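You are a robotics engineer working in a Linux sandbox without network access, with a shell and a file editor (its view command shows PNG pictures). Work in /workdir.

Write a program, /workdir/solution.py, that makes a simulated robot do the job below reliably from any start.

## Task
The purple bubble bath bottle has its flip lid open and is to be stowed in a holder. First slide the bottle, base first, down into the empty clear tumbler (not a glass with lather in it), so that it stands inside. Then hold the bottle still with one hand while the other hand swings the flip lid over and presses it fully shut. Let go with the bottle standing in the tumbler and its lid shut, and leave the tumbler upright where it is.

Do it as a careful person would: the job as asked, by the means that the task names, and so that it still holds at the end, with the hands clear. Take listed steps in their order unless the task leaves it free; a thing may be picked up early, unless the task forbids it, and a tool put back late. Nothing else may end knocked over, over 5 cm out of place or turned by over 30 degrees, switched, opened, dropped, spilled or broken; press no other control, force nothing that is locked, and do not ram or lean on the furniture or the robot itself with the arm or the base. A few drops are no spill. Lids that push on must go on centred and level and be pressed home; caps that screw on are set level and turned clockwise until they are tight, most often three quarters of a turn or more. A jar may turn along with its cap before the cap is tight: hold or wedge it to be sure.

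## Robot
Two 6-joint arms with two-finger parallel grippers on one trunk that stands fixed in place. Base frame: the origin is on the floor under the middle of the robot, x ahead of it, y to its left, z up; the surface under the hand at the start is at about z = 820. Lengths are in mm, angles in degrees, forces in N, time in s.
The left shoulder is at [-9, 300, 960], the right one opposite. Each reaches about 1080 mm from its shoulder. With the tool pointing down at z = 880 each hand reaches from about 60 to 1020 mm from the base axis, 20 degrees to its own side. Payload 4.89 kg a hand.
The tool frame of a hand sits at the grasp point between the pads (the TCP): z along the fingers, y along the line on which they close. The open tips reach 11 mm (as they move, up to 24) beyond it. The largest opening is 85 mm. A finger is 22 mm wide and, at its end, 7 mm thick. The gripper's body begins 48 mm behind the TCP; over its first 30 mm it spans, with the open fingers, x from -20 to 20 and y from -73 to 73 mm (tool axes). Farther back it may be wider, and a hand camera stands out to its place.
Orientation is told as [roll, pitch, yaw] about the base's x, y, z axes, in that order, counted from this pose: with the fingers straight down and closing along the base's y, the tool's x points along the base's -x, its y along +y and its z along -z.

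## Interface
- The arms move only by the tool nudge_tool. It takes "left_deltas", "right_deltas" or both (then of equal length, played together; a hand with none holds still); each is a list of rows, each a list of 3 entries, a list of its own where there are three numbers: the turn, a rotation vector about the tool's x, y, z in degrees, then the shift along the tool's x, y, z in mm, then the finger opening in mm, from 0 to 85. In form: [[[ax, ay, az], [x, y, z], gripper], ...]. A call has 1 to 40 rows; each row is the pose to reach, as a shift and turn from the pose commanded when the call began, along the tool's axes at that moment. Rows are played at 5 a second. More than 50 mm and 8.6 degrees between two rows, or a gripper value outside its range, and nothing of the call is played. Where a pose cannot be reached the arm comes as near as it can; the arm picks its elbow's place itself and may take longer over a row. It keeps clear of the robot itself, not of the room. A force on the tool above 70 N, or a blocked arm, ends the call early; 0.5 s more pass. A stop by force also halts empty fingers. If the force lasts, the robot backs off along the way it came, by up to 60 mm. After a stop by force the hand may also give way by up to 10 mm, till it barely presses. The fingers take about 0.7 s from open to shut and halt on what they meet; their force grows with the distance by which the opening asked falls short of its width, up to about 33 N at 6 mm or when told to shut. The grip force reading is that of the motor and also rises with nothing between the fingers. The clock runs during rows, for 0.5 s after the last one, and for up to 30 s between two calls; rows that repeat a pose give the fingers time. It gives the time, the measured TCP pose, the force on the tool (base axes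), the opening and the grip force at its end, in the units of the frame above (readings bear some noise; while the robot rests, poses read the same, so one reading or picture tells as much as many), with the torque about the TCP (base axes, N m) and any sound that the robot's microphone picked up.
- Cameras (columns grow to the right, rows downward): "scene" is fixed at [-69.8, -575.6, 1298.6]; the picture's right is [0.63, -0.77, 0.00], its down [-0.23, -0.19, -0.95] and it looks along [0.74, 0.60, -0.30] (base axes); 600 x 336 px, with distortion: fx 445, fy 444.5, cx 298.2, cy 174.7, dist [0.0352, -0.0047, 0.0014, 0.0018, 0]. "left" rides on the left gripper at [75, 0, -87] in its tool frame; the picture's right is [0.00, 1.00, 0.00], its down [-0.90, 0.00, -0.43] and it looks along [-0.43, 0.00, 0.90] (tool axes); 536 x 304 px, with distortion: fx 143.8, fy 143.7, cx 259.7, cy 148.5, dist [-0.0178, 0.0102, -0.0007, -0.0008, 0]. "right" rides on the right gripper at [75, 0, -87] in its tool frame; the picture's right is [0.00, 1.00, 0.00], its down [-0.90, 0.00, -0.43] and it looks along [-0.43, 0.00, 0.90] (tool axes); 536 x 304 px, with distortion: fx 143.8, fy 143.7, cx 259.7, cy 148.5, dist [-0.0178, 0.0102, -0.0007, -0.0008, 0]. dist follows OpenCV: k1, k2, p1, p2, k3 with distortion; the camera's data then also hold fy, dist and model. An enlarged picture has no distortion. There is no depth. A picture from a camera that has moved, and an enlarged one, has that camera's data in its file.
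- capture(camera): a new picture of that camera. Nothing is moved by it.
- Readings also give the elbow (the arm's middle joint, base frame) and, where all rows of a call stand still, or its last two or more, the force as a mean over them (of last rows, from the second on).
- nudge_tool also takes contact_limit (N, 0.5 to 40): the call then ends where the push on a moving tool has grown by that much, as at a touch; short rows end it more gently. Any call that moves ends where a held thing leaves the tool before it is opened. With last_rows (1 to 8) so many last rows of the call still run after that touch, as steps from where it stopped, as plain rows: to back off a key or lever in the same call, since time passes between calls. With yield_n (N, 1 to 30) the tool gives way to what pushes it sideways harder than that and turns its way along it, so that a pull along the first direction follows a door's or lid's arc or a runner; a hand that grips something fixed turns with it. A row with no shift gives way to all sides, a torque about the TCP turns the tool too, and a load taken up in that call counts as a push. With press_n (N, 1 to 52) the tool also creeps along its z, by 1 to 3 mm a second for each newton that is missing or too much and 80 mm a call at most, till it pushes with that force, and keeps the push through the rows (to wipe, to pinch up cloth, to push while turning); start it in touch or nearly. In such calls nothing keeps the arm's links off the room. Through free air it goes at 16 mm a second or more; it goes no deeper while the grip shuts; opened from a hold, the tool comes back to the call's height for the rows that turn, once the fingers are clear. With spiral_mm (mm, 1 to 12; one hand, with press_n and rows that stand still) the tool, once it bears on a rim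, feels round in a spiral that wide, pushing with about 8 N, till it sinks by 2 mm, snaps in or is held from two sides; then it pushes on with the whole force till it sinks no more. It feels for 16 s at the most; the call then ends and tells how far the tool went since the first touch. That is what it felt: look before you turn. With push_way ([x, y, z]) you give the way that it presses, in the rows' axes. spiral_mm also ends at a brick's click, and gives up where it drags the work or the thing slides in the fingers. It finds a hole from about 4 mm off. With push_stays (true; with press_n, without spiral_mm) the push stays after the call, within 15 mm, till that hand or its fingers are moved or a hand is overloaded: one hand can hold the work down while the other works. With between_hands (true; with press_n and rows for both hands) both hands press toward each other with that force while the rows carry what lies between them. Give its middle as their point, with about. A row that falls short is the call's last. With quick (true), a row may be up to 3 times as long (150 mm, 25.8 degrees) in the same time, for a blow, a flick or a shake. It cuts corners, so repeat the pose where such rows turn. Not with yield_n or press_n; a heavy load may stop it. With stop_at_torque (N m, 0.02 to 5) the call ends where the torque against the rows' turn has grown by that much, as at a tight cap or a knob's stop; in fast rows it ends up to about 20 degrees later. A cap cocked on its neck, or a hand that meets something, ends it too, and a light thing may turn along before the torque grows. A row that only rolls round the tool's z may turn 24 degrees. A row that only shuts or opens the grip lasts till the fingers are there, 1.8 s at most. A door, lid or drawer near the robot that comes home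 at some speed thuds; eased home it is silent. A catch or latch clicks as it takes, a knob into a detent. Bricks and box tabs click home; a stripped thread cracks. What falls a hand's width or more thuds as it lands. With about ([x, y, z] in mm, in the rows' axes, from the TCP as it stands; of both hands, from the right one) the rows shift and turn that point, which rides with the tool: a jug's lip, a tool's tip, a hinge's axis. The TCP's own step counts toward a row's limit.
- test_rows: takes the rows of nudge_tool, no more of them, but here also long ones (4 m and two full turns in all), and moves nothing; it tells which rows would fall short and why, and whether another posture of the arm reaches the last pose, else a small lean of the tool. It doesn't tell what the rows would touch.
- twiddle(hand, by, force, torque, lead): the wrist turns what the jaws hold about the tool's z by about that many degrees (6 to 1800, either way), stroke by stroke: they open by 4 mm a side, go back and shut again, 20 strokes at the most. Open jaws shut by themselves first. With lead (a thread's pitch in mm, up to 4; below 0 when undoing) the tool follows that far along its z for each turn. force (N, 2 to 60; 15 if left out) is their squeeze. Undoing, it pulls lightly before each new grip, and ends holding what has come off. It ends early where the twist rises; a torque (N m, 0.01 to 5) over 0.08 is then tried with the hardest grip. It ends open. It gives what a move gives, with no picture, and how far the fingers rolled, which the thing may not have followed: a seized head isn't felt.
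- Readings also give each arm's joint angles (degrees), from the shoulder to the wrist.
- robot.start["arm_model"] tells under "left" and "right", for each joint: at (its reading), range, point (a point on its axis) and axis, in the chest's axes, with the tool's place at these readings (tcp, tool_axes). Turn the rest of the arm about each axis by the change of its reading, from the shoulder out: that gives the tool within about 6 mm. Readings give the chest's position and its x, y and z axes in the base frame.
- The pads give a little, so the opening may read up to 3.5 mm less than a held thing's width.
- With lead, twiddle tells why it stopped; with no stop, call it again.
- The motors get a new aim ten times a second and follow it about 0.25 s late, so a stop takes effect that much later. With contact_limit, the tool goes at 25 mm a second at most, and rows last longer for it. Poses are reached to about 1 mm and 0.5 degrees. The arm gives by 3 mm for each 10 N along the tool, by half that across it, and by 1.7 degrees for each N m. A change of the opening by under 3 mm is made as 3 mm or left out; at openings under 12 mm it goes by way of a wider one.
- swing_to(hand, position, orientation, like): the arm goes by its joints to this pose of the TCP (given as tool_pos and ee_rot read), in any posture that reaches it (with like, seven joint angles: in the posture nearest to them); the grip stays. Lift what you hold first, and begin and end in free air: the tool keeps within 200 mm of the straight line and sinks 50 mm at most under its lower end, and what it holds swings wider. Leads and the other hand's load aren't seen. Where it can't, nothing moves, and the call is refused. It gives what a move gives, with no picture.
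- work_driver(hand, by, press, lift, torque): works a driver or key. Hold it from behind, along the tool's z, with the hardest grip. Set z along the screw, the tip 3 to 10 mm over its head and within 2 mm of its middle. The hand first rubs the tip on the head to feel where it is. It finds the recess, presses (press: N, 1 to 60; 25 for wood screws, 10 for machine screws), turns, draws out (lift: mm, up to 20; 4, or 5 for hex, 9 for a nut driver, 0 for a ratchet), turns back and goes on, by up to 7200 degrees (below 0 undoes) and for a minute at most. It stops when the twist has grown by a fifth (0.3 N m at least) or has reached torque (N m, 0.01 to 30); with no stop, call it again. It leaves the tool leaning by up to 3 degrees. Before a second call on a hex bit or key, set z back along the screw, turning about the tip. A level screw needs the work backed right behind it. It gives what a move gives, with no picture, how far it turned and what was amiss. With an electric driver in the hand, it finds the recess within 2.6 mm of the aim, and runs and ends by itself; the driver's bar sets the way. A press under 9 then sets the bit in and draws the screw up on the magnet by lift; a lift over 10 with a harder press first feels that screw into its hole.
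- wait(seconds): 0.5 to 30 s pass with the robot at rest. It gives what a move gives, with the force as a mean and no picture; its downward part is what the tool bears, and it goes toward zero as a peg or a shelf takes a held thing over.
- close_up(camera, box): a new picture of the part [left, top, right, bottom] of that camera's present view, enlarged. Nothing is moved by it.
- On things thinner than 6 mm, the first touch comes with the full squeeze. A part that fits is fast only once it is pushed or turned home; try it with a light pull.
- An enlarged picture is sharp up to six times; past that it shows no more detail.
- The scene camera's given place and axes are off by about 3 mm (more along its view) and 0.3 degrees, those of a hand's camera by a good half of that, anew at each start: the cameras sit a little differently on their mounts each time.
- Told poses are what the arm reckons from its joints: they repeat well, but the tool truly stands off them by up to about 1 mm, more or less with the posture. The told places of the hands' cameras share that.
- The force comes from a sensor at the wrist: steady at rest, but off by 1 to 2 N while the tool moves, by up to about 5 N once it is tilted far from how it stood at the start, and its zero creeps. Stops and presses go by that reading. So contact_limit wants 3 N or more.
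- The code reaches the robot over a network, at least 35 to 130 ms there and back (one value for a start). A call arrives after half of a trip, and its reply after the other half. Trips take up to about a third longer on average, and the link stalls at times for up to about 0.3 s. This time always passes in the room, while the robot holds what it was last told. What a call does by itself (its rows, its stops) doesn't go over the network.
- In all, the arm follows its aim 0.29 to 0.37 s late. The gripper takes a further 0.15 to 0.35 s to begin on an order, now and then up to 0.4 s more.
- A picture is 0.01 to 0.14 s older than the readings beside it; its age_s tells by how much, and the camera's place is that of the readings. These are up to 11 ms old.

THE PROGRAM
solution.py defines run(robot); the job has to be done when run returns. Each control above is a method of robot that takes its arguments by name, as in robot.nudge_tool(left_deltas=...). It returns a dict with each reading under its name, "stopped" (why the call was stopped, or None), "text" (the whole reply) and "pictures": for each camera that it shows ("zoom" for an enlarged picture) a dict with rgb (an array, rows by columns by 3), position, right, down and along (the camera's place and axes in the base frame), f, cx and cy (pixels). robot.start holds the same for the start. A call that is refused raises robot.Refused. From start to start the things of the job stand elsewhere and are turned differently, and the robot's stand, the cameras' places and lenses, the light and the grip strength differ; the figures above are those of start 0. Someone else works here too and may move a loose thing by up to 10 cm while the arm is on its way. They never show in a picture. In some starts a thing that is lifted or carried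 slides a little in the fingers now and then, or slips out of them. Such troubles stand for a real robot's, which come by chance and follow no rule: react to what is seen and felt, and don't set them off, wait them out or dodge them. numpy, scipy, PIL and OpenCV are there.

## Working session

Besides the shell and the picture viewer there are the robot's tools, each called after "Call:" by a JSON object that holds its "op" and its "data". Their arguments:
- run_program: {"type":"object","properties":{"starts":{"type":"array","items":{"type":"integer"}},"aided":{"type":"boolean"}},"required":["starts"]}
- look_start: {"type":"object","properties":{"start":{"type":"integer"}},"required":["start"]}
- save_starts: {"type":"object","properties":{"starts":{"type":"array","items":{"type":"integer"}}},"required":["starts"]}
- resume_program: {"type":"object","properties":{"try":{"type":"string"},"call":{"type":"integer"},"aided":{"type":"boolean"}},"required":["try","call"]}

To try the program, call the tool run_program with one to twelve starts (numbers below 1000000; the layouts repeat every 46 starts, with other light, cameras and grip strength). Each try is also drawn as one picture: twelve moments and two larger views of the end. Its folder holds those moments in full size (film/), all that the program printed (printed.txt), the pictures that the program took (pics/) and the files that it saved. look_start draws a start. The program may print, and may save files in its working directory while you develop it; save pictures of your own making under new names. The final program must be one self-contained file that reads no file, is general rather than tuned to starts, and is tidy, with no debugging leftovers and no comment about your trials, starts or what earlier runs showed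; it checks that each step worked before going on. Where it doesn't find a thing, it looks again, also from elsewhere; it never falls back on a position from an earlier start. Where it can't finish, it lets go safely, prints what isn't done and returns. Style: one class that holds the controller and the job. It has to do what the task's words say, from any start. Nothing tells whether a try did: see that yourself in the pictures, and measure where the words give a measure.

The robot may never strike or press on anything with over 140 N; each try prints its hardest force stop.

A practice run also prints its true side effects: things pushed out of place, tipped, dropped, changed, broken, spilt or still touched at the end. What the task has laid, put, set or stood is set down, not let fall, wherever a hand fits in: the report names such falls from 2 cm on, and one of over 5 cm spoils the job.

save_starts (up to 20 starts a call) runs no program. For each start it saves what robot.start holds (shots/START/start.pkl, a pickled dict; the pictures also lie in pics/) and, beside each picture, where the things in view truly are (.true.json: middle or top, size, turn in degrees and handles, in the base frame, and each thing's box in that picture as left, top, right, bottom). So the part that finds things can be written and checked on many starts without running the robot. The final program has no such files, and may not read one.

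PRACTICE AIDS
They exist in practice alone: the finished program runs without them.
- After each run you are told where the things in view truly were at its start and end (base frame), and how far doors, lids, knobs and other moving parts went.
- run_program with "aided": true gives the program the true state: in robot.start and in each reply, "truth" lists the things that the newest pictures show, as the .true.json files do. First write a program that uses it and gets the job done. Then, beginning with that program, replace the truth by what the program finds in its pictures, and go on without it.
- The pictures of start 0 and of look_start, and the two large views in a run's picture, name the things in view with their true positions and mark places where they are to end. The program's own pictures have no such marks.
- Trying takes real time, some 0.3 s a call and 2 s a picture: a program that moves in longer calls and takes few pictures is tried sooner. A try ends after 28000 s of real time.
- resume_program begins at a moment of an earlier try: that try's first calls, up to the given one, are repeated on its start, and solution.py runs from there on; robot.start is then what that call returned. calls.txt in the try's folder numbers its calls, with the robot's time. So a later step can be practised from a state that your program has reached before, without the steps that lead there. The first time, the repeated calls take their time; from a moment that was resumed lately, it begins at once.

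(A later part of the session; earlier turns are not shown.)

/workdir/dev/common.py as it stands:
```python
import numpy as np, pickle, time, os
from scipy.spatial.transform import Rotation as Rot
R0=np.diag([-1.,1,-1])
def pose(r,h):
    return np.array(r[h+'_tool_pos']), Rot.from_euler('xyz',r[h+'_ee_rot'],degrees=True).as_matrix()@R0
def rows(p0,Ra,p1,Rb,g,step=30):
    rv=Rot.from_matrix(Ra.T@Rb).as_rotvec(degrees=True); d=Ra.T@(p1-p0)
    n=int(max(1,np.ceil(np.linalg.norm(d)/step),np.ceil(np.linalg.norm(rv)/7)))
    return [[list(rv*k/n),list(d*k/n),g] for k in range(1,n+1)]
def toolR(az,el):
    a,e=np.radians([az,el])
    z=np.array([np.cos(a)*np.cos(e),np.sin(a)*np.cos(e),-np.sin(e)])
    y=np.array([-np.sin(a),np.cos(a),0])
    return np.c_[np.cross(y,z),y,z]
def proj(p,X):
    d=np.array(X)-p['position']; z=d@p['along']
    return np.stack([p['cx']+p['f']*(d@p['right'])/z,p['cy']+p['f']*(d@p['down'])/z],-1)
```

View /workdir/view/a.png

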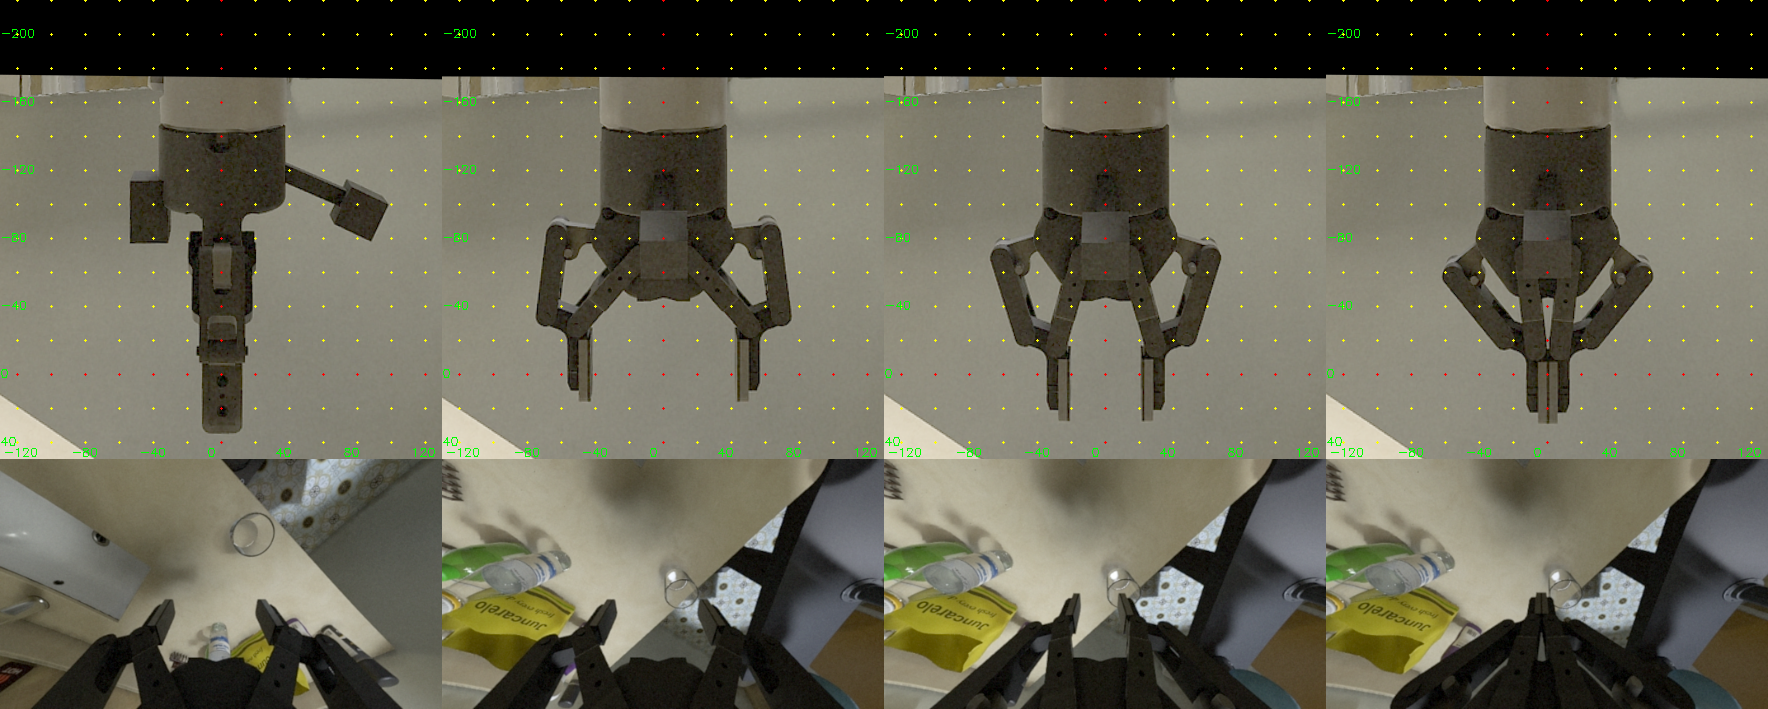

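```bash
cd /workdir; cat > dev/kin.py <<'E'
from common import *
import json
UP=np.array([0,0,1.])
def ik(s,p,R):
    B=np.array([60,-420.*s,960]); z=R[:,2]; d=p-242*z-B
    rr=np.hypot(d[0],d[1])
    if rr<140: return None
    phi=np.arctan2(d[1],d[0])-np.arcsin(s*134/rr)
    u=np.array([np.cos(phi),np.sin(phi),0]); n=np.array([-u[1],u[0],0])
    a=np.cross(z,n); a/=np.linalg.norm(a)
    P=d-100*a; r,h=P@u,P[2]
    c=(r*r+h*h-425**2-392**2)/(2*425*392)
    if abs(c)>1: return None
    q4=np.arccos(c); q2=np.arctan2(r,h)-np.arctan2(392*np.sin(q4),425+392*c)
    q5=q2+q4+np.pi/2-np.arctan2(a@u,a[2]); q5=(q5+np.radians(76.5))%(2*np.pi)-np.radians(76.5)
    q6=np.arccos(s*z@n); q7=s*np.arctan2(np.cross(-a,R[:,0])@z,-a@R[:,0])
    return np.degrees([s*phi,q2,q4,q5,q6,q7])
LO=np.array([-170,-95,15,-60,15,-165]);HI=np.array([170,112,158,266,165,165])
def ok(s,p,R):
    q=ik(s,p,R); return q is not None and (q>LO).all() and (q<HI).all()
def truth(i):
    th={}
    for c in('scene','left','right'):
        for t in json.load(open(f'/workdir/shots/{i}/pics/000_{c}.true.json'))['things']: th[t['name']]=t
    return th
if __name__=='__main__':
    print(ik(1,np.array([496.9,-98.9,1121.8]),Rot.from_euler('xyz',[-.1,30,-147.1],degrees=True).as_matrix()@R0).round(1),[18.7,-9.1,113.5,133.6,82.8,167.6])
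    print(ik(-1,np.array([514.8,58.5,992.2]),Rot.from_euler('xyz',[-0.7,69.8,121.9],degrees=True).as_matrix()@R0).round(1),[6.2,21.6,137.3,218.5,43.0,156.5])
    for i in range(34):
        th=truth(i); b=th['bubble bath bottle'];B=np.array(b['centre']);T=np.array(th['spare tumbler']['centre'])
        B[2]=940;T[2]=950
        txt=''
        for s in(-1,1):
            base=np.array([60,-420*s]); 
            azb=np.degrees(np.arctan2(*(B[:2]-base)[::-1])); azt=np.degrees(np.arctan2(*(T[:2]-base)[::-1]))
            g=[]
            for k in range(4):
                az=b['yaw']+90*k; R=toolR(az,30)
                if ok(s,B,R) and ok(s,B+[0,0,110],R) and ok(s,B-80*R[:,2],R): g.append(('N' if k%2==0 else 'w')+'%d'%((az-azb+180)%360-180))
            pl=[d for d in range(-120,121,15) if ok(s,T,toolR(azt+d,30)) and ok(s,T+[0,0,110],toolR(azt+d,30))]
            cl=[e for e in (90,75,60,45,30) if ok(s,T+[0,0,80],toolR(azt,e)) and ok(s,T+[0,0,160],toolR(azt,e))]
            txt+=' | %s pick %s place %s close %s'%('L' if s<0 else 'R',','.join(g),(min(pl),max(pl),len(pl)) if pl else None,(max(cl),min(cl)) if cl else None)
        print(i,txt)
E
cd dev; python3 kin.py
```

```text
[ 18.7  -9.1 113.5 133.5  82.9 167.6] [18.7, -9.1, 113.5, 133.6, 82.8, 167.6]
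[  6.1  21.6 137.3 218.4  42.9 156.5] [6.2, 21.6, 137.3, 218.5, 43.0, 156.5]
0  | L pick N-15,w74,w-105 place (-90, 105, 14) close (90, 30) | R pick N-92,w-2,N87 place (-120, 120, 17) close (90, 30)
1  | L pick w-38,N51 place (-105, 105, 15) close (90, 30) | R pick N-4 place (-120, 120, 17) close (90, 30)
2  | L pick N37,w-52 place (-90, 90, 13) close (90, 30) | R pick N-24,w65 place (-120, 120, 17) close (90, 30)
3  | L pick w-30,N59 place (-105, 120, 16) close (90, 30) | R pick N3 place (-120, 120, 17) close (90, 30)
4  | L pick N3 place (-75, 75, 11) close (60, 30) | R pick N-61,w28 place (-120, 105, 11) close (90, 45)
5  | L pick N-54,N125 place (-105, 120, 11) close (90, 45) | R pick w-25,N64 place (-105, 90, 14) close (90, 30)
6  | L pick N-28,w61 place (-105, 120, 16) close (90, 30) | R pick w5 place (-120, 120, 17) close (90, 30)
7  | L pick w0 place (-105, 105, 15) close (90, 30) | R pick N21,w111,w-68 place (-120, 120, 17) close (90, 30)
8  | L pick w-77,N12,w102 place (-105, 120, 11) close (90, 45) | R pick N-52,w37 place (-75, 75, 11) close (60, 30)
9  | L pick w-69,N20 place (-75, 90, 12) close (75, 30) | R pick N-50,w39 place (-120, 120, 17) close (90, 30)
10  | L pick N-30,w59 place (-60, 75, 10) close (60, 30) | R pick w6 place (-75, 75, 11) close (75, 30)
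11  | L pick N-86,w3,N93 place (-90, 105, 14) close (90, 30) | R pick w-63,N26 place (-120, 105, 11) close (90, 45)
12  | L pick N84,N-95 place (-120, 120, 17) close (90, 30) | R pick N-9,w80,w-99 place (-120, 120, 17) close (90, 30)
13  | L pick N84,w-5 place (-75, 90, 12) close (75, 30) | R pick N30,w-59 place (-120, 120, 17) close (90, 30)
14  | L pick N-71,w18 place (-90, 105, 14) close (90, 30) | R pick w-44,N45 place (-120, 105, 11) close (90, 45)
15  | L pick N0 place (-120, 120, 17) close (90, 30) | R pick N-53,w36 place (-120, 120, 17) close (90, 30)
16  | L pick N69,N-110 place (-120, 120, 17) close (90, 30) | R pick  place (-105, 105, 15) close (90, 30)
17  | L pick N-32,w57 place (-105, 105, 15) close (90, 30) | R pick N-90,w0 place (-105, 105, 15) close (90, 30)
18  | L pick w92,w-87 place (-120, 120, 17) close (90, 30) | R pick N-63,w26 place (-45, 45, 7) close (45, 30)
19  | L pick N-58,w31 place (-90, 90, 13) close (75, 30) | R pick w-38,N51 place (-90, 90, 13) close (75, 30)
20  | L pick N-40,w49 place (-90, 90, 13) close (90, 30) | R pick w-7,N82 place (-120, 120, 15) close (90, 30)
21  | L pick N-62,w27 place (-90, 90, 13) close (75, 30) | R pick w-24 place (-90, 90, 13) close (90, 30)
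22  | L pick N38,w-51 place (-90, 90, 13) close (90, 30) | R pick N-27,w62,w-117 place (-90, 90, 13) close (90, 30)
23  | L pick N76,w-13 place (-75, 75, 11) close (75, 30) | R pick N23 place (-105, 105, 15) close (90, 30)
24  | L pick w-77,N12 place (-90, 90, 13) close (75, 30) | R pick N-44,w45 place (-30, 45, 6) close (45, 30)
25  | L pick N12,w-77 place (-90, 105, 14) close (90, 30) | R pick N-42,w47 place (-105, 105, 15) close (90, 30)
26  | L pick N48,w-41 place (-90, 105, 14) close (90, 30) | R pick N-14,w75 place (-120, 120, 17) close (90, 30)
27  | L pick N58,w148,w-31 place (-120, 120, 17) close (90, 30) | R pick  place (-120, 105, 16) close (90, 30)
28  | L pick N1 place (-90, 90, 13) close (90, 30) | R pick  place (-120, 120, 17) close (90, 30)
29  | L pick N25,w-64 place (-120, 120, 17) close (90, 30) | R pick N-39,w50 place (-120, 120, 17) close (90, 30)
30  | L pick N123,N-56 place (-105, 120, 11) close (90, 45) | R pick N59,w-30 place (-105, 105, 15) close (90, 30)
31  | L pick w-41,N48 place (-105, 105, 15) close (90, 30) | R pick  place (-105, 90, 14) close (90, 30)
32  | L pick N-59,w30 place (-75, 75, 11) close (75, 30) | R pick N-144,w-54,N35 place (-120, 105, 10) close (90, 45)
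33  | L pick N16,w106,w-73 place (-90, 120, 9) close (90, 60) | R pick  place (-90, 75, 12) close (75, 30)
```

```bash
cd /workdir; sed -n '/^UP=/,/^def truth/p' dev/kin.py | grep -v '^def truth' > dev/kin_body.py; cat > dev/exp1.py <<'E'
SG={'left':-1,'right':1}
def fk(s,q):
    q1,q2,q4,q5,q6,q7=np.radians(q); phi=s*q1
    u=np.array([np.cos(phi),np.sin(phi),0]); n=np.array([-u[1],u[0],0])
    dirn=lambda t:u*np.sin(t)+UP*np.cos(t)
    a=dirn(q2+q4+np.pi/2-q5)
    W=np.array([60,-420.*s,960])+425*dirn(q2)+392*dirn(q2+q4)+s*134*n+100*a
    z=np.cross(n,a)*np.sin(q6)+s*n*np.cos(q6)
    x=-a*np.cos(q7)+np.cross(z,-a)*np.sin(s*q7)
    return W+242*z,np.c_[x,np.cross(z,x),z]
def run(robot):
    st={'r':robot.start}; out=[]; gap={'left':85,'right':85}
    cmd={h:pose(robot.start,h) for h in SG}
    TR={}
    def upd(r):
        for t in r.get('truth',[]): TR[t['name']]=t
        if 'left_tool_pos' in r: st['r']=r
    upd(robot.start)
    def info(tag,h):
        r=st['r']; b=TR['bubble bath bottle']; l=TR['bubble bath bottle flip lid']
        print(tag,r['t'],r[h+'_tool_pos'],'F',r[h+'_force'],r[h+'_moment'],'gap',r[h+'_finger_gap'],r[h+'_finger_force'],r['stopped'],[x for x in r['text'].split('\n') if not x.startswith(('t:','left','right','chest'))],'| B',b['centre'],b['yaw'],b['tilt'],'lid',l['now'],'T',TR['spare tumbler']['centre'])
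    def play(h,poses,g=None,**kw):
        if g is not None: gap[h]=g
        for i in range(0,len(poses),40):
            p0,Ra=cmd[h]
            rr=[[list(Rot.from_matrix(Ra.T@R).as_rotvec(degrees=True)),list(Ra.T@(p-p0)),gap[h]] for p,R in poses[i:i+40]]
            r=robot.nudge_tool(**{h+'_deltas':rr},**kw); upd(r)
            cmd[h]=pose(r,h) if (r['stopped'] or 'press_n' in kw) else poses[i:i+40][-1]
            if r['stopped']: break
    def line(h,p1,R1,step=30,**kw):
        p0,Ra=cmd[h]; rv=Rot.from_matrix(R1@Ra.T).as_rotvec()
        n=int(max(1,np.ceil(np.linalg.norm(p1-p0)/step),np.ceil(np.degrees(np.linalg.norm(rv))/6)))
        play(h,[(p0+(p1-p0)*k/n,Rot.from_rotvec(rv*k/n).as_matrix()@Ra) for k in range(1,n+1)],**kw)
    def jmove(h,p1,R1,**kw):
        s=SG[h]; qa=ik(s,*cmd[h]); qb=ik(s,p1,R1)
        for n in range(1,200):
            ps=[fk(s,qa+(qb-qa)*k/n) for k in range(n+1)]
            if all(np.linalg.norm(a[0]-b[0])<40 and Rot.from_matrix(a[1].T@b[1]).magnitude()<np.radians(7.5) for a,b in zip(ps,ps[1:])): break
        play(h,ps[1:],**kw)
    def shot(tag,h,pts=()):
        r=robot.capture(camera=h); upd(r); pc=r['pictures'][h]; zs=[]
        for X,half in pts:
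            u,v=proj(pc,X); u=np.clip(u,half,536-half); v=np.clip(v,half,304-half)
            zs.append(robot.close_up(camera=h,box=[int(u-half),int(v-half),int(u+half),int(v+half)])['pictures']['zoom'])
        out.append(dict(tag=tag,h=h,pic=pc,zooms=zs,truth=dict(TR),pose=pose(st['r'],h)))
        info(tag,h)
    def bot():
        b=TR['bubble bath bottle']; return np.array(b['centre'])-[0,0,87.5],b['yaw']
    def tum(): return np.array(TR['spare tumbler']['centre'])-[0,0,46]
    base={h:np.array([60,-420*SG[h]]) for h in SG}
    azi=lambda h,X:np.degrees(np.arctan2(*(X[:2]-base[h])[::-1]))
    B,yaw=bot(); EL=35
    c=[]
    for h in SG:
        for k in(0,180):
            R=toolR(yaw+k,EL); G=B+[0,0,120]
            if all(ok(SG[h],X,R) for X in(G,G+[0,0,120],G-100*R[:,2])): c.append((abs((yaw+k-azi(h,B)+180)%360-180),h,k))
    _,H,k=min(c); O='left' if H=='right' else 'right'; print(H,k)
    line(O,np.array([380,-400*SG[O],1250.]),toolR(0,90))
    R=toolR(yaw+k,EL); G=B+[0,0,120]-5*R[:,2]
    jmove(H,G-100*R[:,2]+[0,0,100],R); shot('high',H,[(B+[0,0,110],75)])
    B,yaw=bot(); R=toolR(yaw+k,EL); G=B+[0,0,120]-5*R[:,2]
    line(H,G-80*R[:,2],R); shot('pre',H,[(B+[0,0,100],100),(B+[0,0,180],40)])
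    B,yaw=bot(); R=toolR(yaw+k,EL); G=B+[0,0,120]-5*R[:,2]
    line(H,G,R,step=15); shot('at',H)
    line(H,G,R,g=0); shot('grip',H)
    line(H,G+[0,0,110],R,step=15); shot('lift',H,[(B+[0,0,130],70)])
    T=tum(); R2=toolR(azi(H,T),EL); G2=T+[0,0,230]-5*R2[:,2]
    line(H,G2+70*R2[:,1]-30*np.cross(R2[:,1],UP),R2); shot('side',H,[(T+[0,0,92],70)])
    T=tum(); G2=T+[0,0,230]-5*R2[:,2]
    b,_=bot(); off=(T-b)*[1,1,0]; print('off',off)
    G2=cmd[H][0]+off
    line(H,G2,R2); shot('hover',H,[(T+[0,0,92],70)])
    line(H,G2-[0,0,115],R2,step=5,contact_limit=6); shot('in',H,[(T+[0,0,92],100)])
    l=TR['bubble bath bottle flip lid']; piv=np.array(l['pivot']); b,_=bot()
    f=(b-piv)*[1,1,0]; f/=np.linalg.norm(f)
    el=[e for e in(90,75,60,45) if ok(SG[O],piv,toolR(azi(O,piv),e)) and ok(SG[O],piv+[0,0,120],toolR(azi(O,piv),e))][0]
    Rc=toolR(azi(O,piv),el); print('closer',O,el)
    tip=np.array([[x,y,24.] for x in(-11,11) for y in(-6.5,6.5)])@Rc.T
    def at(al,r=30,th=9):
        a=np.radians(al); t=f*np.cos(a)+UP*np.sin(a); n=-f*np.sin(a)+UP*np.cos(a)
        cor=tip[np.argmin(tip@n-1e-3*(tip@t))]; side=np.cross(UP,f); mid=tip.mean(0)
        return piv+r*t+th*n-cor+side*((cor-mid)@side)
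    jmove(O,at(130)+[0,0,90],Rc,g=0); shot('over',O,[(piv,40)])
    line(O,at(130),Rc,step=15); shot('behind',H)
    for als in (np.arange(120,59,-10),np.arange(50,19,-10),[15,10]):
        play(O,[(at(a,r=33),Rc) for a in als]); shot('swing%d'%als[-1],H); info('   closer',O)
    for i in range(8):
        line(O,cmd[O][0]-[0,0,2],Rc); upd(robot.capture(camera=H)); info('press',O); print('     holder',st['r'][H+'_force'])
        if st['r'][O+'_force'][2]>30: break
    line(O,cmd[O][0]+[0,0,60],Rc); shot('shut',O,[(piv,40)]); shot('shut',H,[(piv,40)])
    line(H,*cmd[H],g=85); line(H,cmd[H][0]-90*R2[:,2],R2,step=15); shot('end',H,[(T+[0,0,100],100),(piv,40)])
    pickle.dump(out,open('out.pkl','wb'))
E
cat dev/common.py dev/kin_body.py dev/exp1.py > solution.py; python3 -c "
from solution import *
for s in(-1,1):
  p,R=np.array([500,-50,1000.]),toolR(30,40); a,b=fk(s,ik(s,p,R)); print(abs(a-p).max(),abs(b-R).max())"
```

```text
1.1368683772161603e-13 3.3306690738754696e-16
1.4210854715202004e-14 3.3306690738754696e-16
```

Call:
{"op": "run_program", "data": {"starts": [0], "aided": true}}

```text
start 0: the program ran to its end; ended at 42 s after 61 calls; force stops 0; side effects: spare glass was pushed out of place; picture: runs/006_start0/film.png
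truly, at the start (base frame, mm): bubble bath bottle middle [581.0, -44.0, 908.0], turned -57.0 degrees; spare tumbler middle [508.0, -206.0, 866.0], turned 61.0 degrees; bubble bath bottle flip lid middle [606.0, -28.0, 1014.0], turned to 110.0 degrees (shut 0.0, open 150.0); white lid middle [870.0, -170.0, 1030.0], turned -105.0 degrees
truly, at the end (base frame, mm): bubble bath bottle middle [509.0, -205.0, 908.0], turned -56.0 degrees; spare tumbler middle [471.0, -252.0, 866.0], turned 52.0 degrees; bubble bath bottle flip lid middle [509.0, -205.0, 1000.0], turned to -0.0 degrees (shut 0.0, open 150.0); white lid middle [870.0, -170.0, 1030.0], turned -105.0 degrees; lid middle [755.0, 77.0, 964.0], turned -135.0 degrees; deodorant can middle [755.0, 77.0, 897.0], turned -135.0 degrees; water bottle middle [870.0, -170.0, 926.0], turned -105.0 degrees
truly, parts that move: bubble bath bottle flip lid turns from 0 (shut) to 150 (open) degrees: 110 at the start, -0 to 110.5 on the way, -0 at the end; top right drawer slides from 0 (shut) to 380 (open) mm: 0 at the start, 0 to 0 on the way, 0 at the end; dish soap pump slides from 0 (shut) to 15 (open) mm: -0 at the start, -0 to -0 on the way, -0 at the end
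[0.3, 0.3, 0.3] [-0.05, 0.02, 0.0] gap 0.0 26.9 None [] | B [509.0, -205.0, 908.0] -56.0 0 lid 24.0 T [471.0, -252.0, 866.0]
swing10 29.2 [505.7, -200.8, 978.2] F [-1.1, 1.3, -0.4] [0.01, 0.02, 0.07] gap 37.9 32.4 None [] | B [509.0, -205.0, 908.0] -56.0 0 lid 12.9 T [471.0, -252.0, 866.0]
   closer 29.2 [509.2, -204.5, 1036.2] F [0.4, 0.0, 0.3] [-0.01, 0.04, 0.0] gap 0.0 26.4 None [] | B [509.0, -205.0, 908.0] -56.0 0 lid 12.9 T [471.0, -252.0, 866.0]
press 30.1 [509.2, -204.6, 1034.3] F [0.3, 0.2, 0.3] [-0.03, 0.04, 0.01] gap 0.0 27.3 None [] | B [509.0, -205.0, 908.0] -56.0 0 lid 10.1 T [471.0, -252.0, 866.0]
     holder [-0.5, 1.2, 0.1]
press 31.0 [509.3, -204.8, 1032.5] F [0.1, -0.5, 0.4] [0.08, 0.0, 0.01] gap 0.0 26.3 None ['heard: click'] | B [509.0, -205.0, 908.0] -56.0 0 lid -0.0 T [471.0, -252.0, 866.0]
     holder [-0.8, 0.7, 0.3]
press 31.9 [509.1, -204.7, 1030.5] F [0.5, -0.1, 0.7] [0.03, 0.06, 0.0] gap 0.0 26.5 None [] | B [509.0, -205.0, 908.0] -56.0 0 lid -0.0 T [471.0, -252.0, 866.0]
     holder [-1.4, 1.3, -0.4]
press 32.8 [509.4, -204.6, 1029.2] F [0.6, -0.7, 2.3] [0.11, 0.1, 0.02] gap 0.0 26.6 None [] | B [509.0, -205.0, 908.0] -56.0 0 lid -0.0 T [471.0, -252.0, 866.0]
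     holder [-1.6, 2.2, -0.4]
press 33.7 [509.6, -204.6, 1028.9] F [0.6, -0.8, 5.4] [0.12, 0.14, -0.01] gap 0.0 23.4 None [] | B [509.0, -205.0, 908.0] -56.0 0 lid -0.0 T [471.0, -252.0, 866.0]
     holder [-1.2, 2.6, -0.7]
press 34.6 [509.7, -204.5, 1028.8] F [-0.7, -0.8, 10.1] [0.11, 0.15, -0.01] gap 0.0 23.2 None [] | B [509.0, -205.0, 908.0] -56.0 0 lid -0.0 T [471.0, -252.0, 866.0]
     holder [-0.9, 2.8, -0.9]
press 35.5 [509.8, -204.4, 1028.7] F [-1.5, -1.0, 14.8] [0.08, 0.19, 0.0] gap 0.0 23.0 None [] | B [509.0, -205.0, 908.0] -56.0 0 lid -0.0 T [471.0, -252.0, 866.0]
     holder [0.1, 2.9, -1.1]
press 36.4 [510.1, -204.3, 1028.8] F [-2.2, -1.1, 19.3] [0.08, 0.22, 0.02] gap 0.0 23.4 None [] | B [509.0, -205.0, 908.0] -56.0 0 lid -0.0 T [471.0, -252.0, 866.0]
     holder [0.5, 4.0, -1.8]
shut 37.5 [509.3, -205.1, 1080.4] F [0.1, 0.1, -0.4] [0.0, 0.0, 0.0] gap 0.0 26.0 None [] | B [509.0, -205.0, 908.0] -56.0 0 lid -0.0 T [471.0, -252.0, 866.0]
shut 37.5 [505.7, -201.3, 978.2] F [-0.8, 0.5, -1.9] [-0.01, -0.06, 0.1] gap 37.9 32.4 None [] | B [509.0, -205.0, 908.0] -56.0 0 lid -0.0 T [471.0, -252.0, 866.0]
end 41.4 [462.3, -141.1, 1029.7] F [-1.8, 0.5, 1.6] [0.09, -0.03, 0.19] gap 85.3 0.1 None [] | B [509.0, -205.0, 908.0] -56.0 0 lid -0.0 T [471.0, -252.0, 866.0]
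```

```bash
cd /workdir; head -16 runs/006_start0/printed.txt | cut -c1-230; python3 - <<'E'
import pickle,numpy as np,cv2
o=pickle.load(open('runs/006_start0/out.pkl','rb'))
ims=[]
for e in o:
    if e['tag'] in('high','pre','grip','lift','side','hover','in','behind','over','swing20','shut','end') and len(ims)<12:
        a=(255*(e['pic']['rgb'][:,:,::-1]/255.)**0.7).astype(np.uint8).copy(); cv2.putText(a,e['tag'],(5,20),0,0.7,(0,255,255),2); ims.append(a)
cv2.imwrite('view/a.png',np.vstack([np.hstack(ims[i:i+3]) for i in range(0,len(ims),3)]))
E
```

```text
left 0
high 4.7 [533.6, 27.9, 1100.3] F [-1.1, -0.1, 1.3] [0.12, 0.0, 0.17] gap 85.3 0.0 None [] | B [581.0, -44.0, 908.0] -57.0 0 lid 110.0 T [508.0, -206.0, 866.0]
pre 6.2 [543.1, 14.1, 989.0] F [-1.8, 0.8, 1.9] [0.11, 0.01, 0.18] gap 85.3 0.1 None [] | B [581.0, -44.0, 908.0] -57.0 0 lid 110.0 T [508.0, -206.0, 866.0]
at 8.2 [578.8, -40.6, 943.4] F [-1.5, 0.1, 1.5] [0.13, 0.0, 0.18] gap 85.3 0.1 None [] | B [581.0, -44.0, 908.0] -57.0 0 lid 110.0 T [508.0, -206.0, 866.0]
grip 10.6 [578.8, -40.4, 943.5] F [-1.3, -0.2, 1.5] [0.14, 0.02, 0.15] gap 41.2 32.4 None [] | B [581.0, -44.0, 908.0] -57.0 0 lid 110.0 T [508.0, -206.0, 866.0]
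lift 12.8 [578.3, -40.0, 1053.2] F [-1.5, 0.3, -0.5] [0.18, 0.03, 0.18] gap 37.9 32.5 None [] | B [582.0, -44.0, 983.0] -58.0 0 lid 110.4 T [508.0, -206.0, 866.0]
side 14.4 [544.7, -137.5, 1052.0] F [-1.6, 0.4, -1.0] [0.12, 0.01, 0.17] gap 37.9 32.2 None [] | B [548.0, -142.0, 982.0] -56.0 0 lid 110.4 T [508.0, -206.0, 866.0]
off [-40. -64.  -0.]
hover 15.7 [505.7, -201.4, 1052.0] F [-0.9, 0.9, -0.2] [0.3, -0.09, 0.23] gap 37.9 32.7 None [] | B [509.0, -205.0, 982.0] -56.0 1 lid 110.4 T [471.0, -252.0, 866.0]
in 19.9 [505.7, -200.9, 978.2] F [-2.1, 0.6, -0.8] [0.1, -0.05, 0.2] gap 37.9 31.9 stopped in row 17 (left hand): the force on the tool changed by as much as was asked; the commanded pose now lies on the row's line, as far along a
closer right 90
over 22.6 [557.3, -174.8, 1129.3] F [0.0, -0.5, 0.1] [0.08, -0.01, 0.01] gap 0.0 26.6 None [] | B [509.0, -205.0, 908.0] -56.0 0 lid 110.5 T [471.0, -252.0, 866.0]
behind 24.5 [505.7, -200.8, 978.1] F [-1.2, 1.4, 0.0] [0.01, 0.03, 0.07] gap 37.9 32.5 None [] | B [509.0, -205.0, 908.0] -56.0 0 lid 110.5 T [471.0, -252.0, 866.0]
swing60 26.7 [505.7, -200.8, 978.2] F [-1.0, 1.0, -0.1] [0.06, 0.0, 0.09] gap 37.9 31.6 None [] | B [509.0, -205.0, 908.0] -56.0 0 lid 63.3 T [471.0, -252.0, 866.0]
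   closer 26.7 [528.6, -193.0, 1055.1] F [0.2, 0.1, 0.2] [0.0, 0.01, 0.0] gap 0.0 26.4 None [] | B [509.0, -205.0, 908.0] -56.0 0 lid 63.3 T [471.0, -252.0, 866.0]
swing20 28.1 [505.7, -200.8, 978.2] F [-0.7, 1.0, 0.2] [0.05, 0.03, 0.07] gap 37.9 32.1 None [] | B [509.0, -205.0, 908.0] -56.0 0 lid 24.0 T [471.0, -252.0, 866.0]
```

View /workdir/view/a.png

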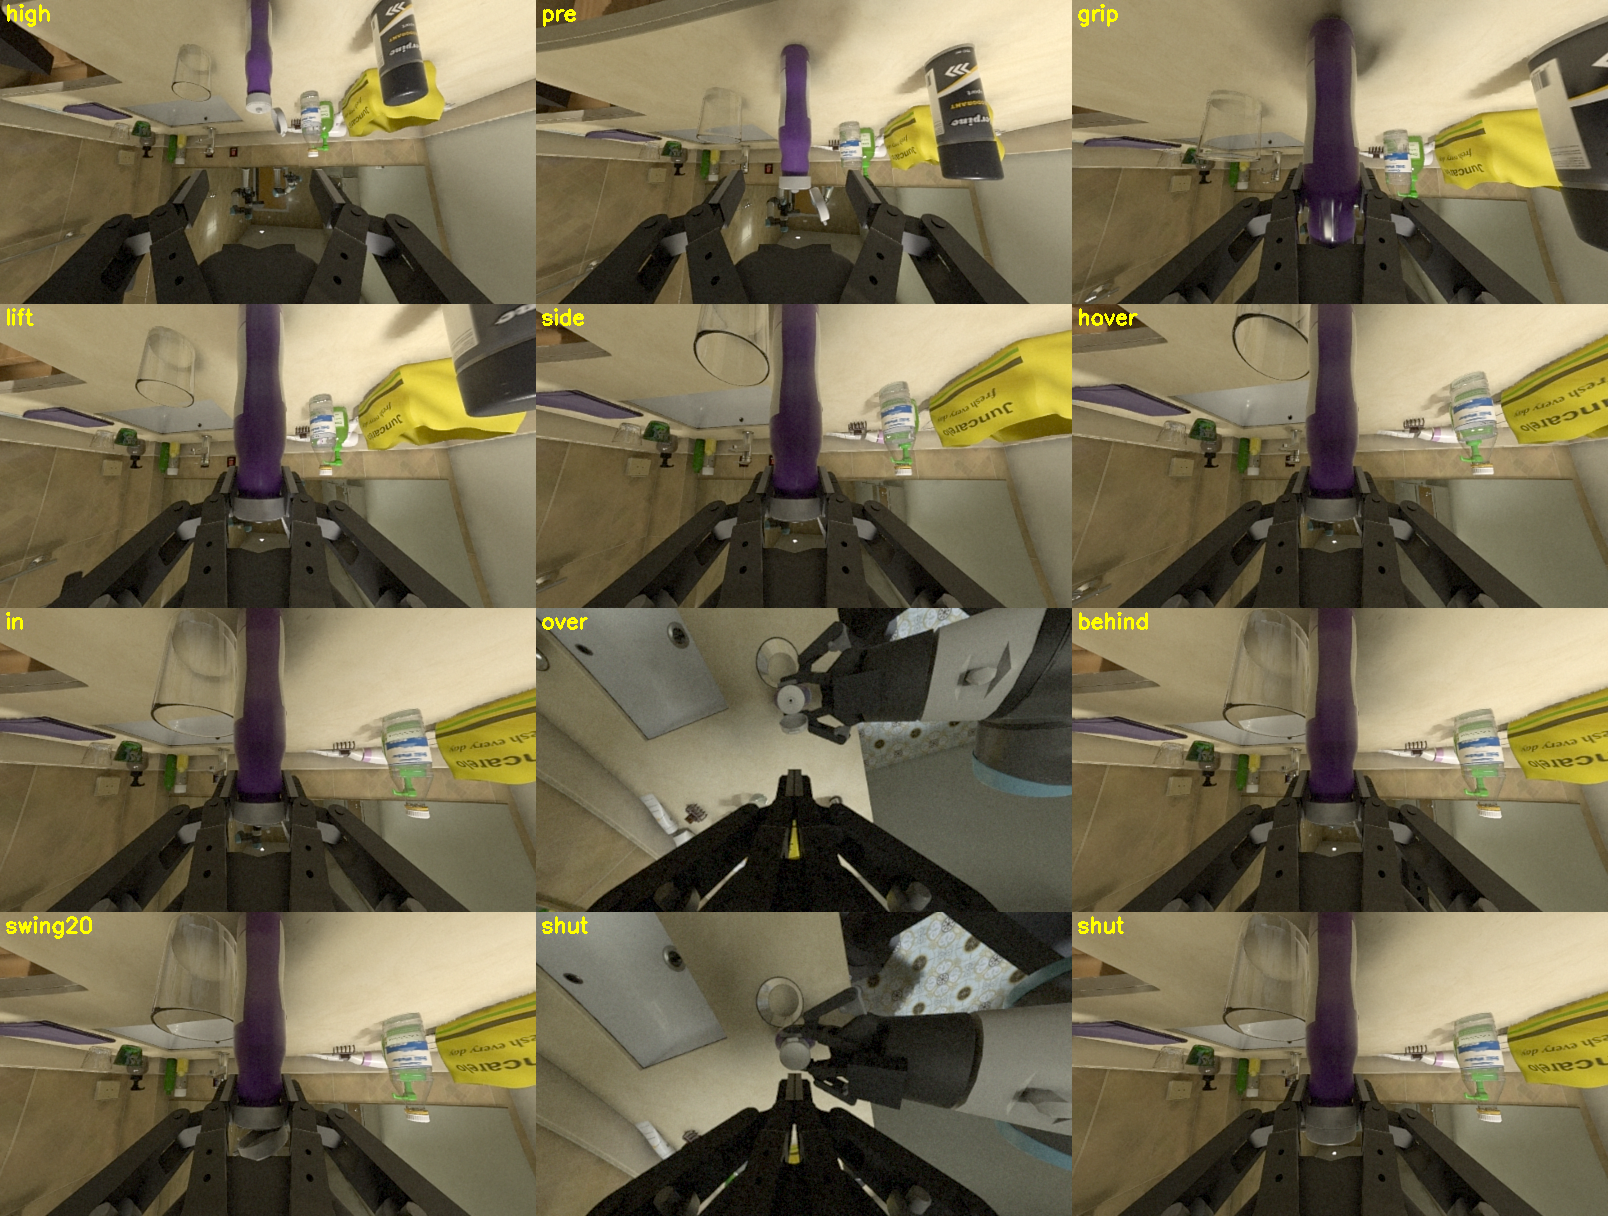

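```bash
cd /workdir; python3 - <<'E'
s=open('dev/exp1.py').read()
s=s.replace("[x for x in r['text'].split('\\n') if not x.startswith(('t:','left','right','chest'))]","[x for x in r['text'].split('\\n') if x.startswith(('heard'))]")
s=s.replace("""    T=tum(); R2=toolR""","""    b,_=bot(); up=930-b[2]
    if up>3: line(H,cmd[H][0]+[0,0,up],R,step=15); shot('lift2',H)
    T=tum(); R2=toolR""")
s=s.replace("G2=T+[0,0,230]-5*R2[:,2]\n    line(H,G2+70","G2=T+[0,0,230]-5*R2[:,2]; G2[2]=cmd[H][0][2]\n    line(H,G2+70")
s=s.replace("""    G2=cmd[H][0]+off
""","""    if b[2]<920:
        line(H,cmd[H][0]+[0,0,930-b[2]],R2)
    G2=cmd[H][0]+off
""")
a=s.index("    for als in"); b=s.index("    line(O,cmd[O][0]+[0,0,60]")
s=s[:a]+"""    play(O,[(at(a,r=33),Rc) for a in np.arange(120,9,-10)]); shot('swing',H); info('   closer',O)
    line(O,cmd[O][0]-[0,0,16],Rc,step=2,contact_limit=12); upd(robot.capture(camera=H)); info('press',O)
"""+s[b:]
open('dev/exp1.py','w').write(s)
E
cat dev/common.py dev/kin_body.py dev/exp1.py > solution.py; grep -m1 '^in ' runs/006_start0/printed.txt | cut -c100-500
```

```text
7 (left hand): the force on the tool changed by as much as was asked; the commanded pose now lies on the row's line, as far along as the tool got ["stopped in row 17 (left hand): the force on the tool changed by as much as was asked; the commanded pose now lies on the row's line, as far along as the tool got"] | B [509.0, -205.0, 908.0] -56.0 0 lid 110.4 T [471.0, -252.0, 866.0]
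```

Call:
{"op": "run_program", "data": {"starts": [1,29], "aided": true}}

```text
start 1: the program ran to its end; ended at 41 s after 43 calls; force stops 0; side effects: none; picture: runs/007_start1/film.png
truly, at the start (base frame, mm): bubble bath bottle middle [825.0, 131.0, 908.0], turned -149.0 degrees; spare tumbler middle [559.0, -97.0, 866.0], turned -137.0 degrees; bubble bath bottle flip lid middle [840.0, 105.0, 1014.0], turned to 110.0 degrees (shut 0.0, open 150.0); lid middle [819.0, 241.0, 964.0], turned -135.0 degrees; deodorant can middle [819.0, 241.0, 897.0], turned -135.0 degrees
truly, at the end (base frame, mm): bubble bath bottle middle [557.0, -98.0, 949.0], turned -147.0 degrees; spare tumbler middle [560.0, -96.0, 866.0], turned -139.0 degrees; bubble bath bottle flip lid middle [555.0, -100.0, 1041.0], turned to -0.0 degrees (shut 0.0, open 150.0); white lid middle [870.0, -170.0, 1030.0], turned -105.0 degrees; water bottle middle [870.0, -170.0, 926.0], turned -105.0 degrees; dish soap pump middle [970.0, -194.0, 991.0], slid to -0.0 (shut 0.0, open 15.0)
truly, parts that move: bubble bath bottle flip lid turns from 0 (shut) to 150 (open) degrees: 110 at the start, -0 to 110.1 on the way, -0 at the end; dish soap pump slides from 0 (shut) to 15 (open) mm: -0 at the start, -0 to -0 on the way, -0 at the end; top right drawer slides from 0 (shut) to 380 (open) mm: 0 at the start, 0 to 0 on the way, 0 at the end; top left drawer slides from 0 (shut) to 380 (open) mm: 0 at the start, 0 to 0 on the way, 0 at the end
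6.0]
grip 11.2 [821.6, 128.6, 943.7] F [-1.2, -0.3, -2.9] [0.27, -0.39, -0.05] gap 41.2 43.5 None [] | B [825.0, 131.0, 908.0] -149.0 0 lid 110.0 T [559.0, -97.0, 866.0]
lift 13.6 [821.9, 128.5, 1053.3] F [-1.0, 0.0, -7.1] [0.32, -0.48, -0.11] gap 41.2 43.6 None [] | B [825.0, 131.0, 1017.0] -149.0 0 lid 110.0 T [559.0, -97.0, 866.0]
side 17.0 [492.2, -56.9, 1052.9] F [-0.6, 0.2, -6.0] [0.25, -0.31, -0.1] gap 41.2 43.2 None [] | B [495.0, -55.0, 1017.0] -147.0 0 lid 110.0 T [559.0, -97.0, 866.0]
off [ 64. -42.  -0.]
hover 18.5 [556.4, -98.7, 1053.3] F [-1.8, 0.0, -6.2] [0.26, -0.44, -0.16] gap 40.8 44.1 None [] | B [557.0, -98.0, 1017.0] -147.0 2 lid 110.0 T [559.0, -97.0, 866.0]
in 22.4 [556.4, -98.5, 985.1] F [-1.1, -0.1, -8.4] [0.26, -0.37, -0.1] gap 40.8 44.0 stopped in row 16 (right hand): the force on the tool changed by as much as was asked; the commanded pose now lies on the row's line, as far along as the tool got [] | B [557.0, -98.0, 949.0] -147.0 2 lid 110.1 T [559.0, -96.0, 866.0]
closer left 90
over 27.6 [580.9, -152.1, 1168.9] F [-0.4, 0.8, 0.9] [-0.12, -0.03, -0.01] gap 0.0 34.4 None [] | B [557.0, -98.0, 950.0] -147.0 2 lid 110.1 T [559.0, -96.0, 866.0]
behind 29.9 [556.2, -98.6, 986.2] F [-1.4, 0.2, -6.7] [0.3, -0.38, -0.09] gap 40.8 43.9 None [] | B [557.0, -98.0, 950.0] -147.0 2 lid 110.1 T [559.0, -96.0, 866.0]
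swing 33.1 [556.2, -98.6, 986.2] F [-1.4, 0.0, -6.7] [0.28, -0.36, -0.09] gap 40.8 44.2 None [] | B [557.0, -98.0, 950.0] -147.0 2 lid 9.1 T [559.0, -96.0, 866.0]
   closer 33.1 [557.5, -99.1, 1076.1] F [-0.2, 0.7, 1.0] [-0.08, -0.04, 0.0] gap 0.0 34.5 None [] | B [557.0, -98.0, 950.0] -147.0 2 lid 9.1 T [559.0, -96.0, 866.0]
press 35.4 [558.0, -99.3, 1069.9] F [0.2, 1.3, 1.6] [-0.08, -0.03, -0.01] gap 0.0 35.0 stopped in row 8 (left hand): the force on the tool changed by as much as was asked; the commanded pose now lies on the row's line, as far along as the tool got ['heard: click'] | B [558.0, -98.0, 949.0] -147.0 2 lid -0.0 T [560.0, -96.0, 866.0]
shut 36.6 [557.9, -99.5, 1129.5] F [0.1, 0.4, 0.3] [-0.05, 0.03, -0.01] gap 0.0 34.8 None [] | B [557.0, -98.0, 949.0] -147.0 2 lid -0.0 T [560.0, -96.0, 866.0]
shut 36.6 [556.8, -98.6, 984.7] F [-0.8, 0.0, -7.9] [0.26, -0.4, -0.1] gap 40.8 43.9 None [] | B [557.0, -98.0, 949.0] -147.0 2 lid -0.0 T [560.0, -96.0, 866.0]
end 40.6 [495.2, -139.2, 1036.2] F [-0.6, 0.7, -3.6] [0.23, -0.38, -0.15] gap 85.2 0.0 None [] | B [557.0, -98.0, 949.0] -147.0 2 lid -0.0 T [560.0, -96.0, 866.0]

start 29: the program ran to its end; ended at 38 s after 43 calls; force stops 0; side effects: none; picture: runs/007_start29/film.png
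truly, at the start (base frame, mm): bubble bath bottle middle [707.0, -48.0, 908.0], turned -10.0 degrees; spare tumbler middle [516.0, -55.0, 866.0], turned 110.0 degrees; bubble bath bottle flip lid middle [712.0, -19.0, 1014.0], turned to 110.0 degrees (shut 0.0, open 150.0); lid middle [811.0, 250.0, 964.0], turned -135.0 degrees; deodorant can middle [811.0, 250.0, 897.0], turned -135.0 degrees
truly, at the end (base frame, mm): bubble bath bottle middle [517.0, -55.0, 952.0], turned -46.0 degrees; spare tumbler middle [516.0, -55.0, 866.0], turned 111.0 degrees; bubble bath bottle flip lid middle [517.0, -56.0, 1044.0], turned to -0.0 degrees (shut 0.0, open 150.0); white lid middle [870.0, -170.0, 1030.0], turned -105.0 degrees; lid middle [811.0, 250.0, 964.0], turned -135.0 degrees; water bottle middle [870.0, -170.0, 926.0], turned -105.0 degrees
truly, parts that move: bubble bath bottle flip lid turns from 0 (shut) to 150 (open) degrees: 110 at the start, -0 to 110.1 on the way, -0 at the end; dish soap pump slides from 0 (shut) to 15 (open) mm: -0 at the start, -0 to -0 on the way, -0 at the end; top right drawer slides from 0 (shut) to 380 (open) mm: 0 at the start, 0 to 0 on the way, 0 at the end; brown hair clip wing turns from 0 (shut) to 50 (open) degrees: -0 at the start, -0 to -0 on the way, -0 at the end
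 [516.0, -55.0, 866.0]
grip 11.0 [702.6, -47.0, 943.4] F [-4.0, -0.4, -0.4] [-0.02, -0.4, 0.1] gap 41.2 33.9 None [] | B [707.0, -48.0, 908.0] -10.0 0 lid 110.0 T [516.0, -55.0, 866.0]
lift 13.3 [703.4, -47.3, 1052.6] F [-3.4, -0.2, -3.2] [-0.04, -0.37, 0.02] gap 41.2 32.8 None [] | B [708.0, -48.0, 1017.0] -10.0 0 lid 110.0 T [516.0, -55.0, 866.0]
side 15.5 [542.7, 17.7, 1053.6] F [-2.5, 1.0, -2.0] [-0.05, -0.23, 0.04] gap 41.2 33.6 None [] | B [545.0, 14.0, 1018.0] -46.0 0 lid 110.0 T [516.0, -55.0, 866.0]
off [-29. -69.  -0.]
hover 16.9 [513.3, -51.3, 1053.5] F [-3.3, 2.0, -1.6] [-0.1, -0.26, 0.03] gap 41.2 33.2 None [] | B [516.0, -55.0, 1018.0] -46.0 0 lid 110.0 T [516.0, -55.0, 866.0]
in 20.8 [513.9, -51.4, 986.6] F [-2.7, 1.2, -3.3] [-0.05, -0.25, 0.08] gap 41.2 33.6 stopped in row 16 (left hand): the force on the tool changed by as much as was asked; the commanded pose now lies on the row's line, as far along as the tool got [] | B [517.0, -55.0, 951.0] -46.0 0 lid 110.1 T [516.0, -55.0, 866.0]
closer right 90
over 24.7 [558.5, -15.4, 1172.9] F [-0.1, -0.3, -0.4] [0.05, -0.01, -0.01] gap 0.0 27.0 None [] | B [517.0, -55.0, 952.0] -46.0 0 lid 110.1 T [516.0, -55.0, 866.0]
behind 26.7 [514.0, -51.5, 987.4] F [-2.6, 1.4, -3.7] [-0.05, -0.17, 0.0] gap 41.2 33.4 None [] | B [517.0, -55.0, 952.0] -46.0 0 lid 110.1 T [516.0, -55.0, 866.0]
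swing 29.9 [513.9, -51.4, 987.6] F [-2.3, 0.9, -3.1] [-0.07, -0.22, 0.03] gap 41.2 33.4 None [] | B [517.0, -55.0, 952.0] -46.0 0 lid 11.3 T [516.0, -55.0, 866.0]
   closer 29.9 [516.4, -54.6, 1080.0] F [0.1, 0.0, 0.0] [0.0, 0.01, -0.01] gap 0.0 27.2 None [] | B [517.0, -55.0, 952.0] -46.0 0 lid 11.3 T [516.0, -55.0, 866.0]
press 32.1 [516.6, -54.7, 1072.5] F [0.4, -0.2, 1.1] [-0.01, 0.03, 0.0] gap 0.0 23.9 stopped in row 8 (right hand): the force on the tool changed by as much as was asked; the commanded pose now lies on the row's line, as far along as the tool got ['heard: click'] | B [517.0, -55.0, 952.0] -46.0 0 lid -0.0 T [516.0, -55.0, 866.0]
shut 33.3 [516.5, -54.6, 1132.2] F [-0.3, 0.1, -0.7] [-0.01, -0.07, 0.0] gap 0.0 27.4 None [] | B [517.0, -55.0, 952.0] -46.0 0 lid -0.0 T [516.0, -55.0, 866.0]
shut 33.3 [514.3, -51.6, 987.0] F [-2.4, 1.3, -3.9] [-0.02, -0.15, 0.01] gap 41.2 33.1 None [] | B [517.0, -55.0, 952.0] -46.0 0 lid -0.0 T [516.0, -55.0, 866.0]
end 37.3 [463.0, 1.9, 1038.4] F [-2.3, 0.9, 0.7] [-0.05, -0.23, 0.03] gap 85.2 0.0 None [] | B [517.0, -55.0, 952.0] -46.0 0 lid -0.0 T [516.0, -55.0, 866.0]
```

```bash
cd /workdir; python3 - <<'E'
import pickle,numpy as np,cv2
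ims=[]
o=pickle.load(open('runs/007_start29/out.pkl','rb'))
for e in o:
    for z in e['zooms']:
        if e['tag'] in('pre','side','hover','in','over','shut','end'):
            a=(255*(z['rgb'][::-1,::-1,::-1]/255.)**0.7).astype(np.uint8).copy(); cv2.putText(a,e['tag'],(5,20),0,0.7,(0,255,255),2); ims.append(cv2.resize(a,(536,306)))
ims=ims[:2]+ims[2:7]+ims[-2:]
cv2.imwrite('view/a.png',np.vstack([np.hstack(ims[i:i+3]) for i in range(0,9,3)]))
E
ls runs/007_start29/film
```

```text
00_0s.png
01_5s.png
02_5s.png
03_11s.png
04_17s.png
05_17s.png
06_25s.png
07_25s.png
08_30s.png
09_35s.png
10_35s.png
11_38s.png
```

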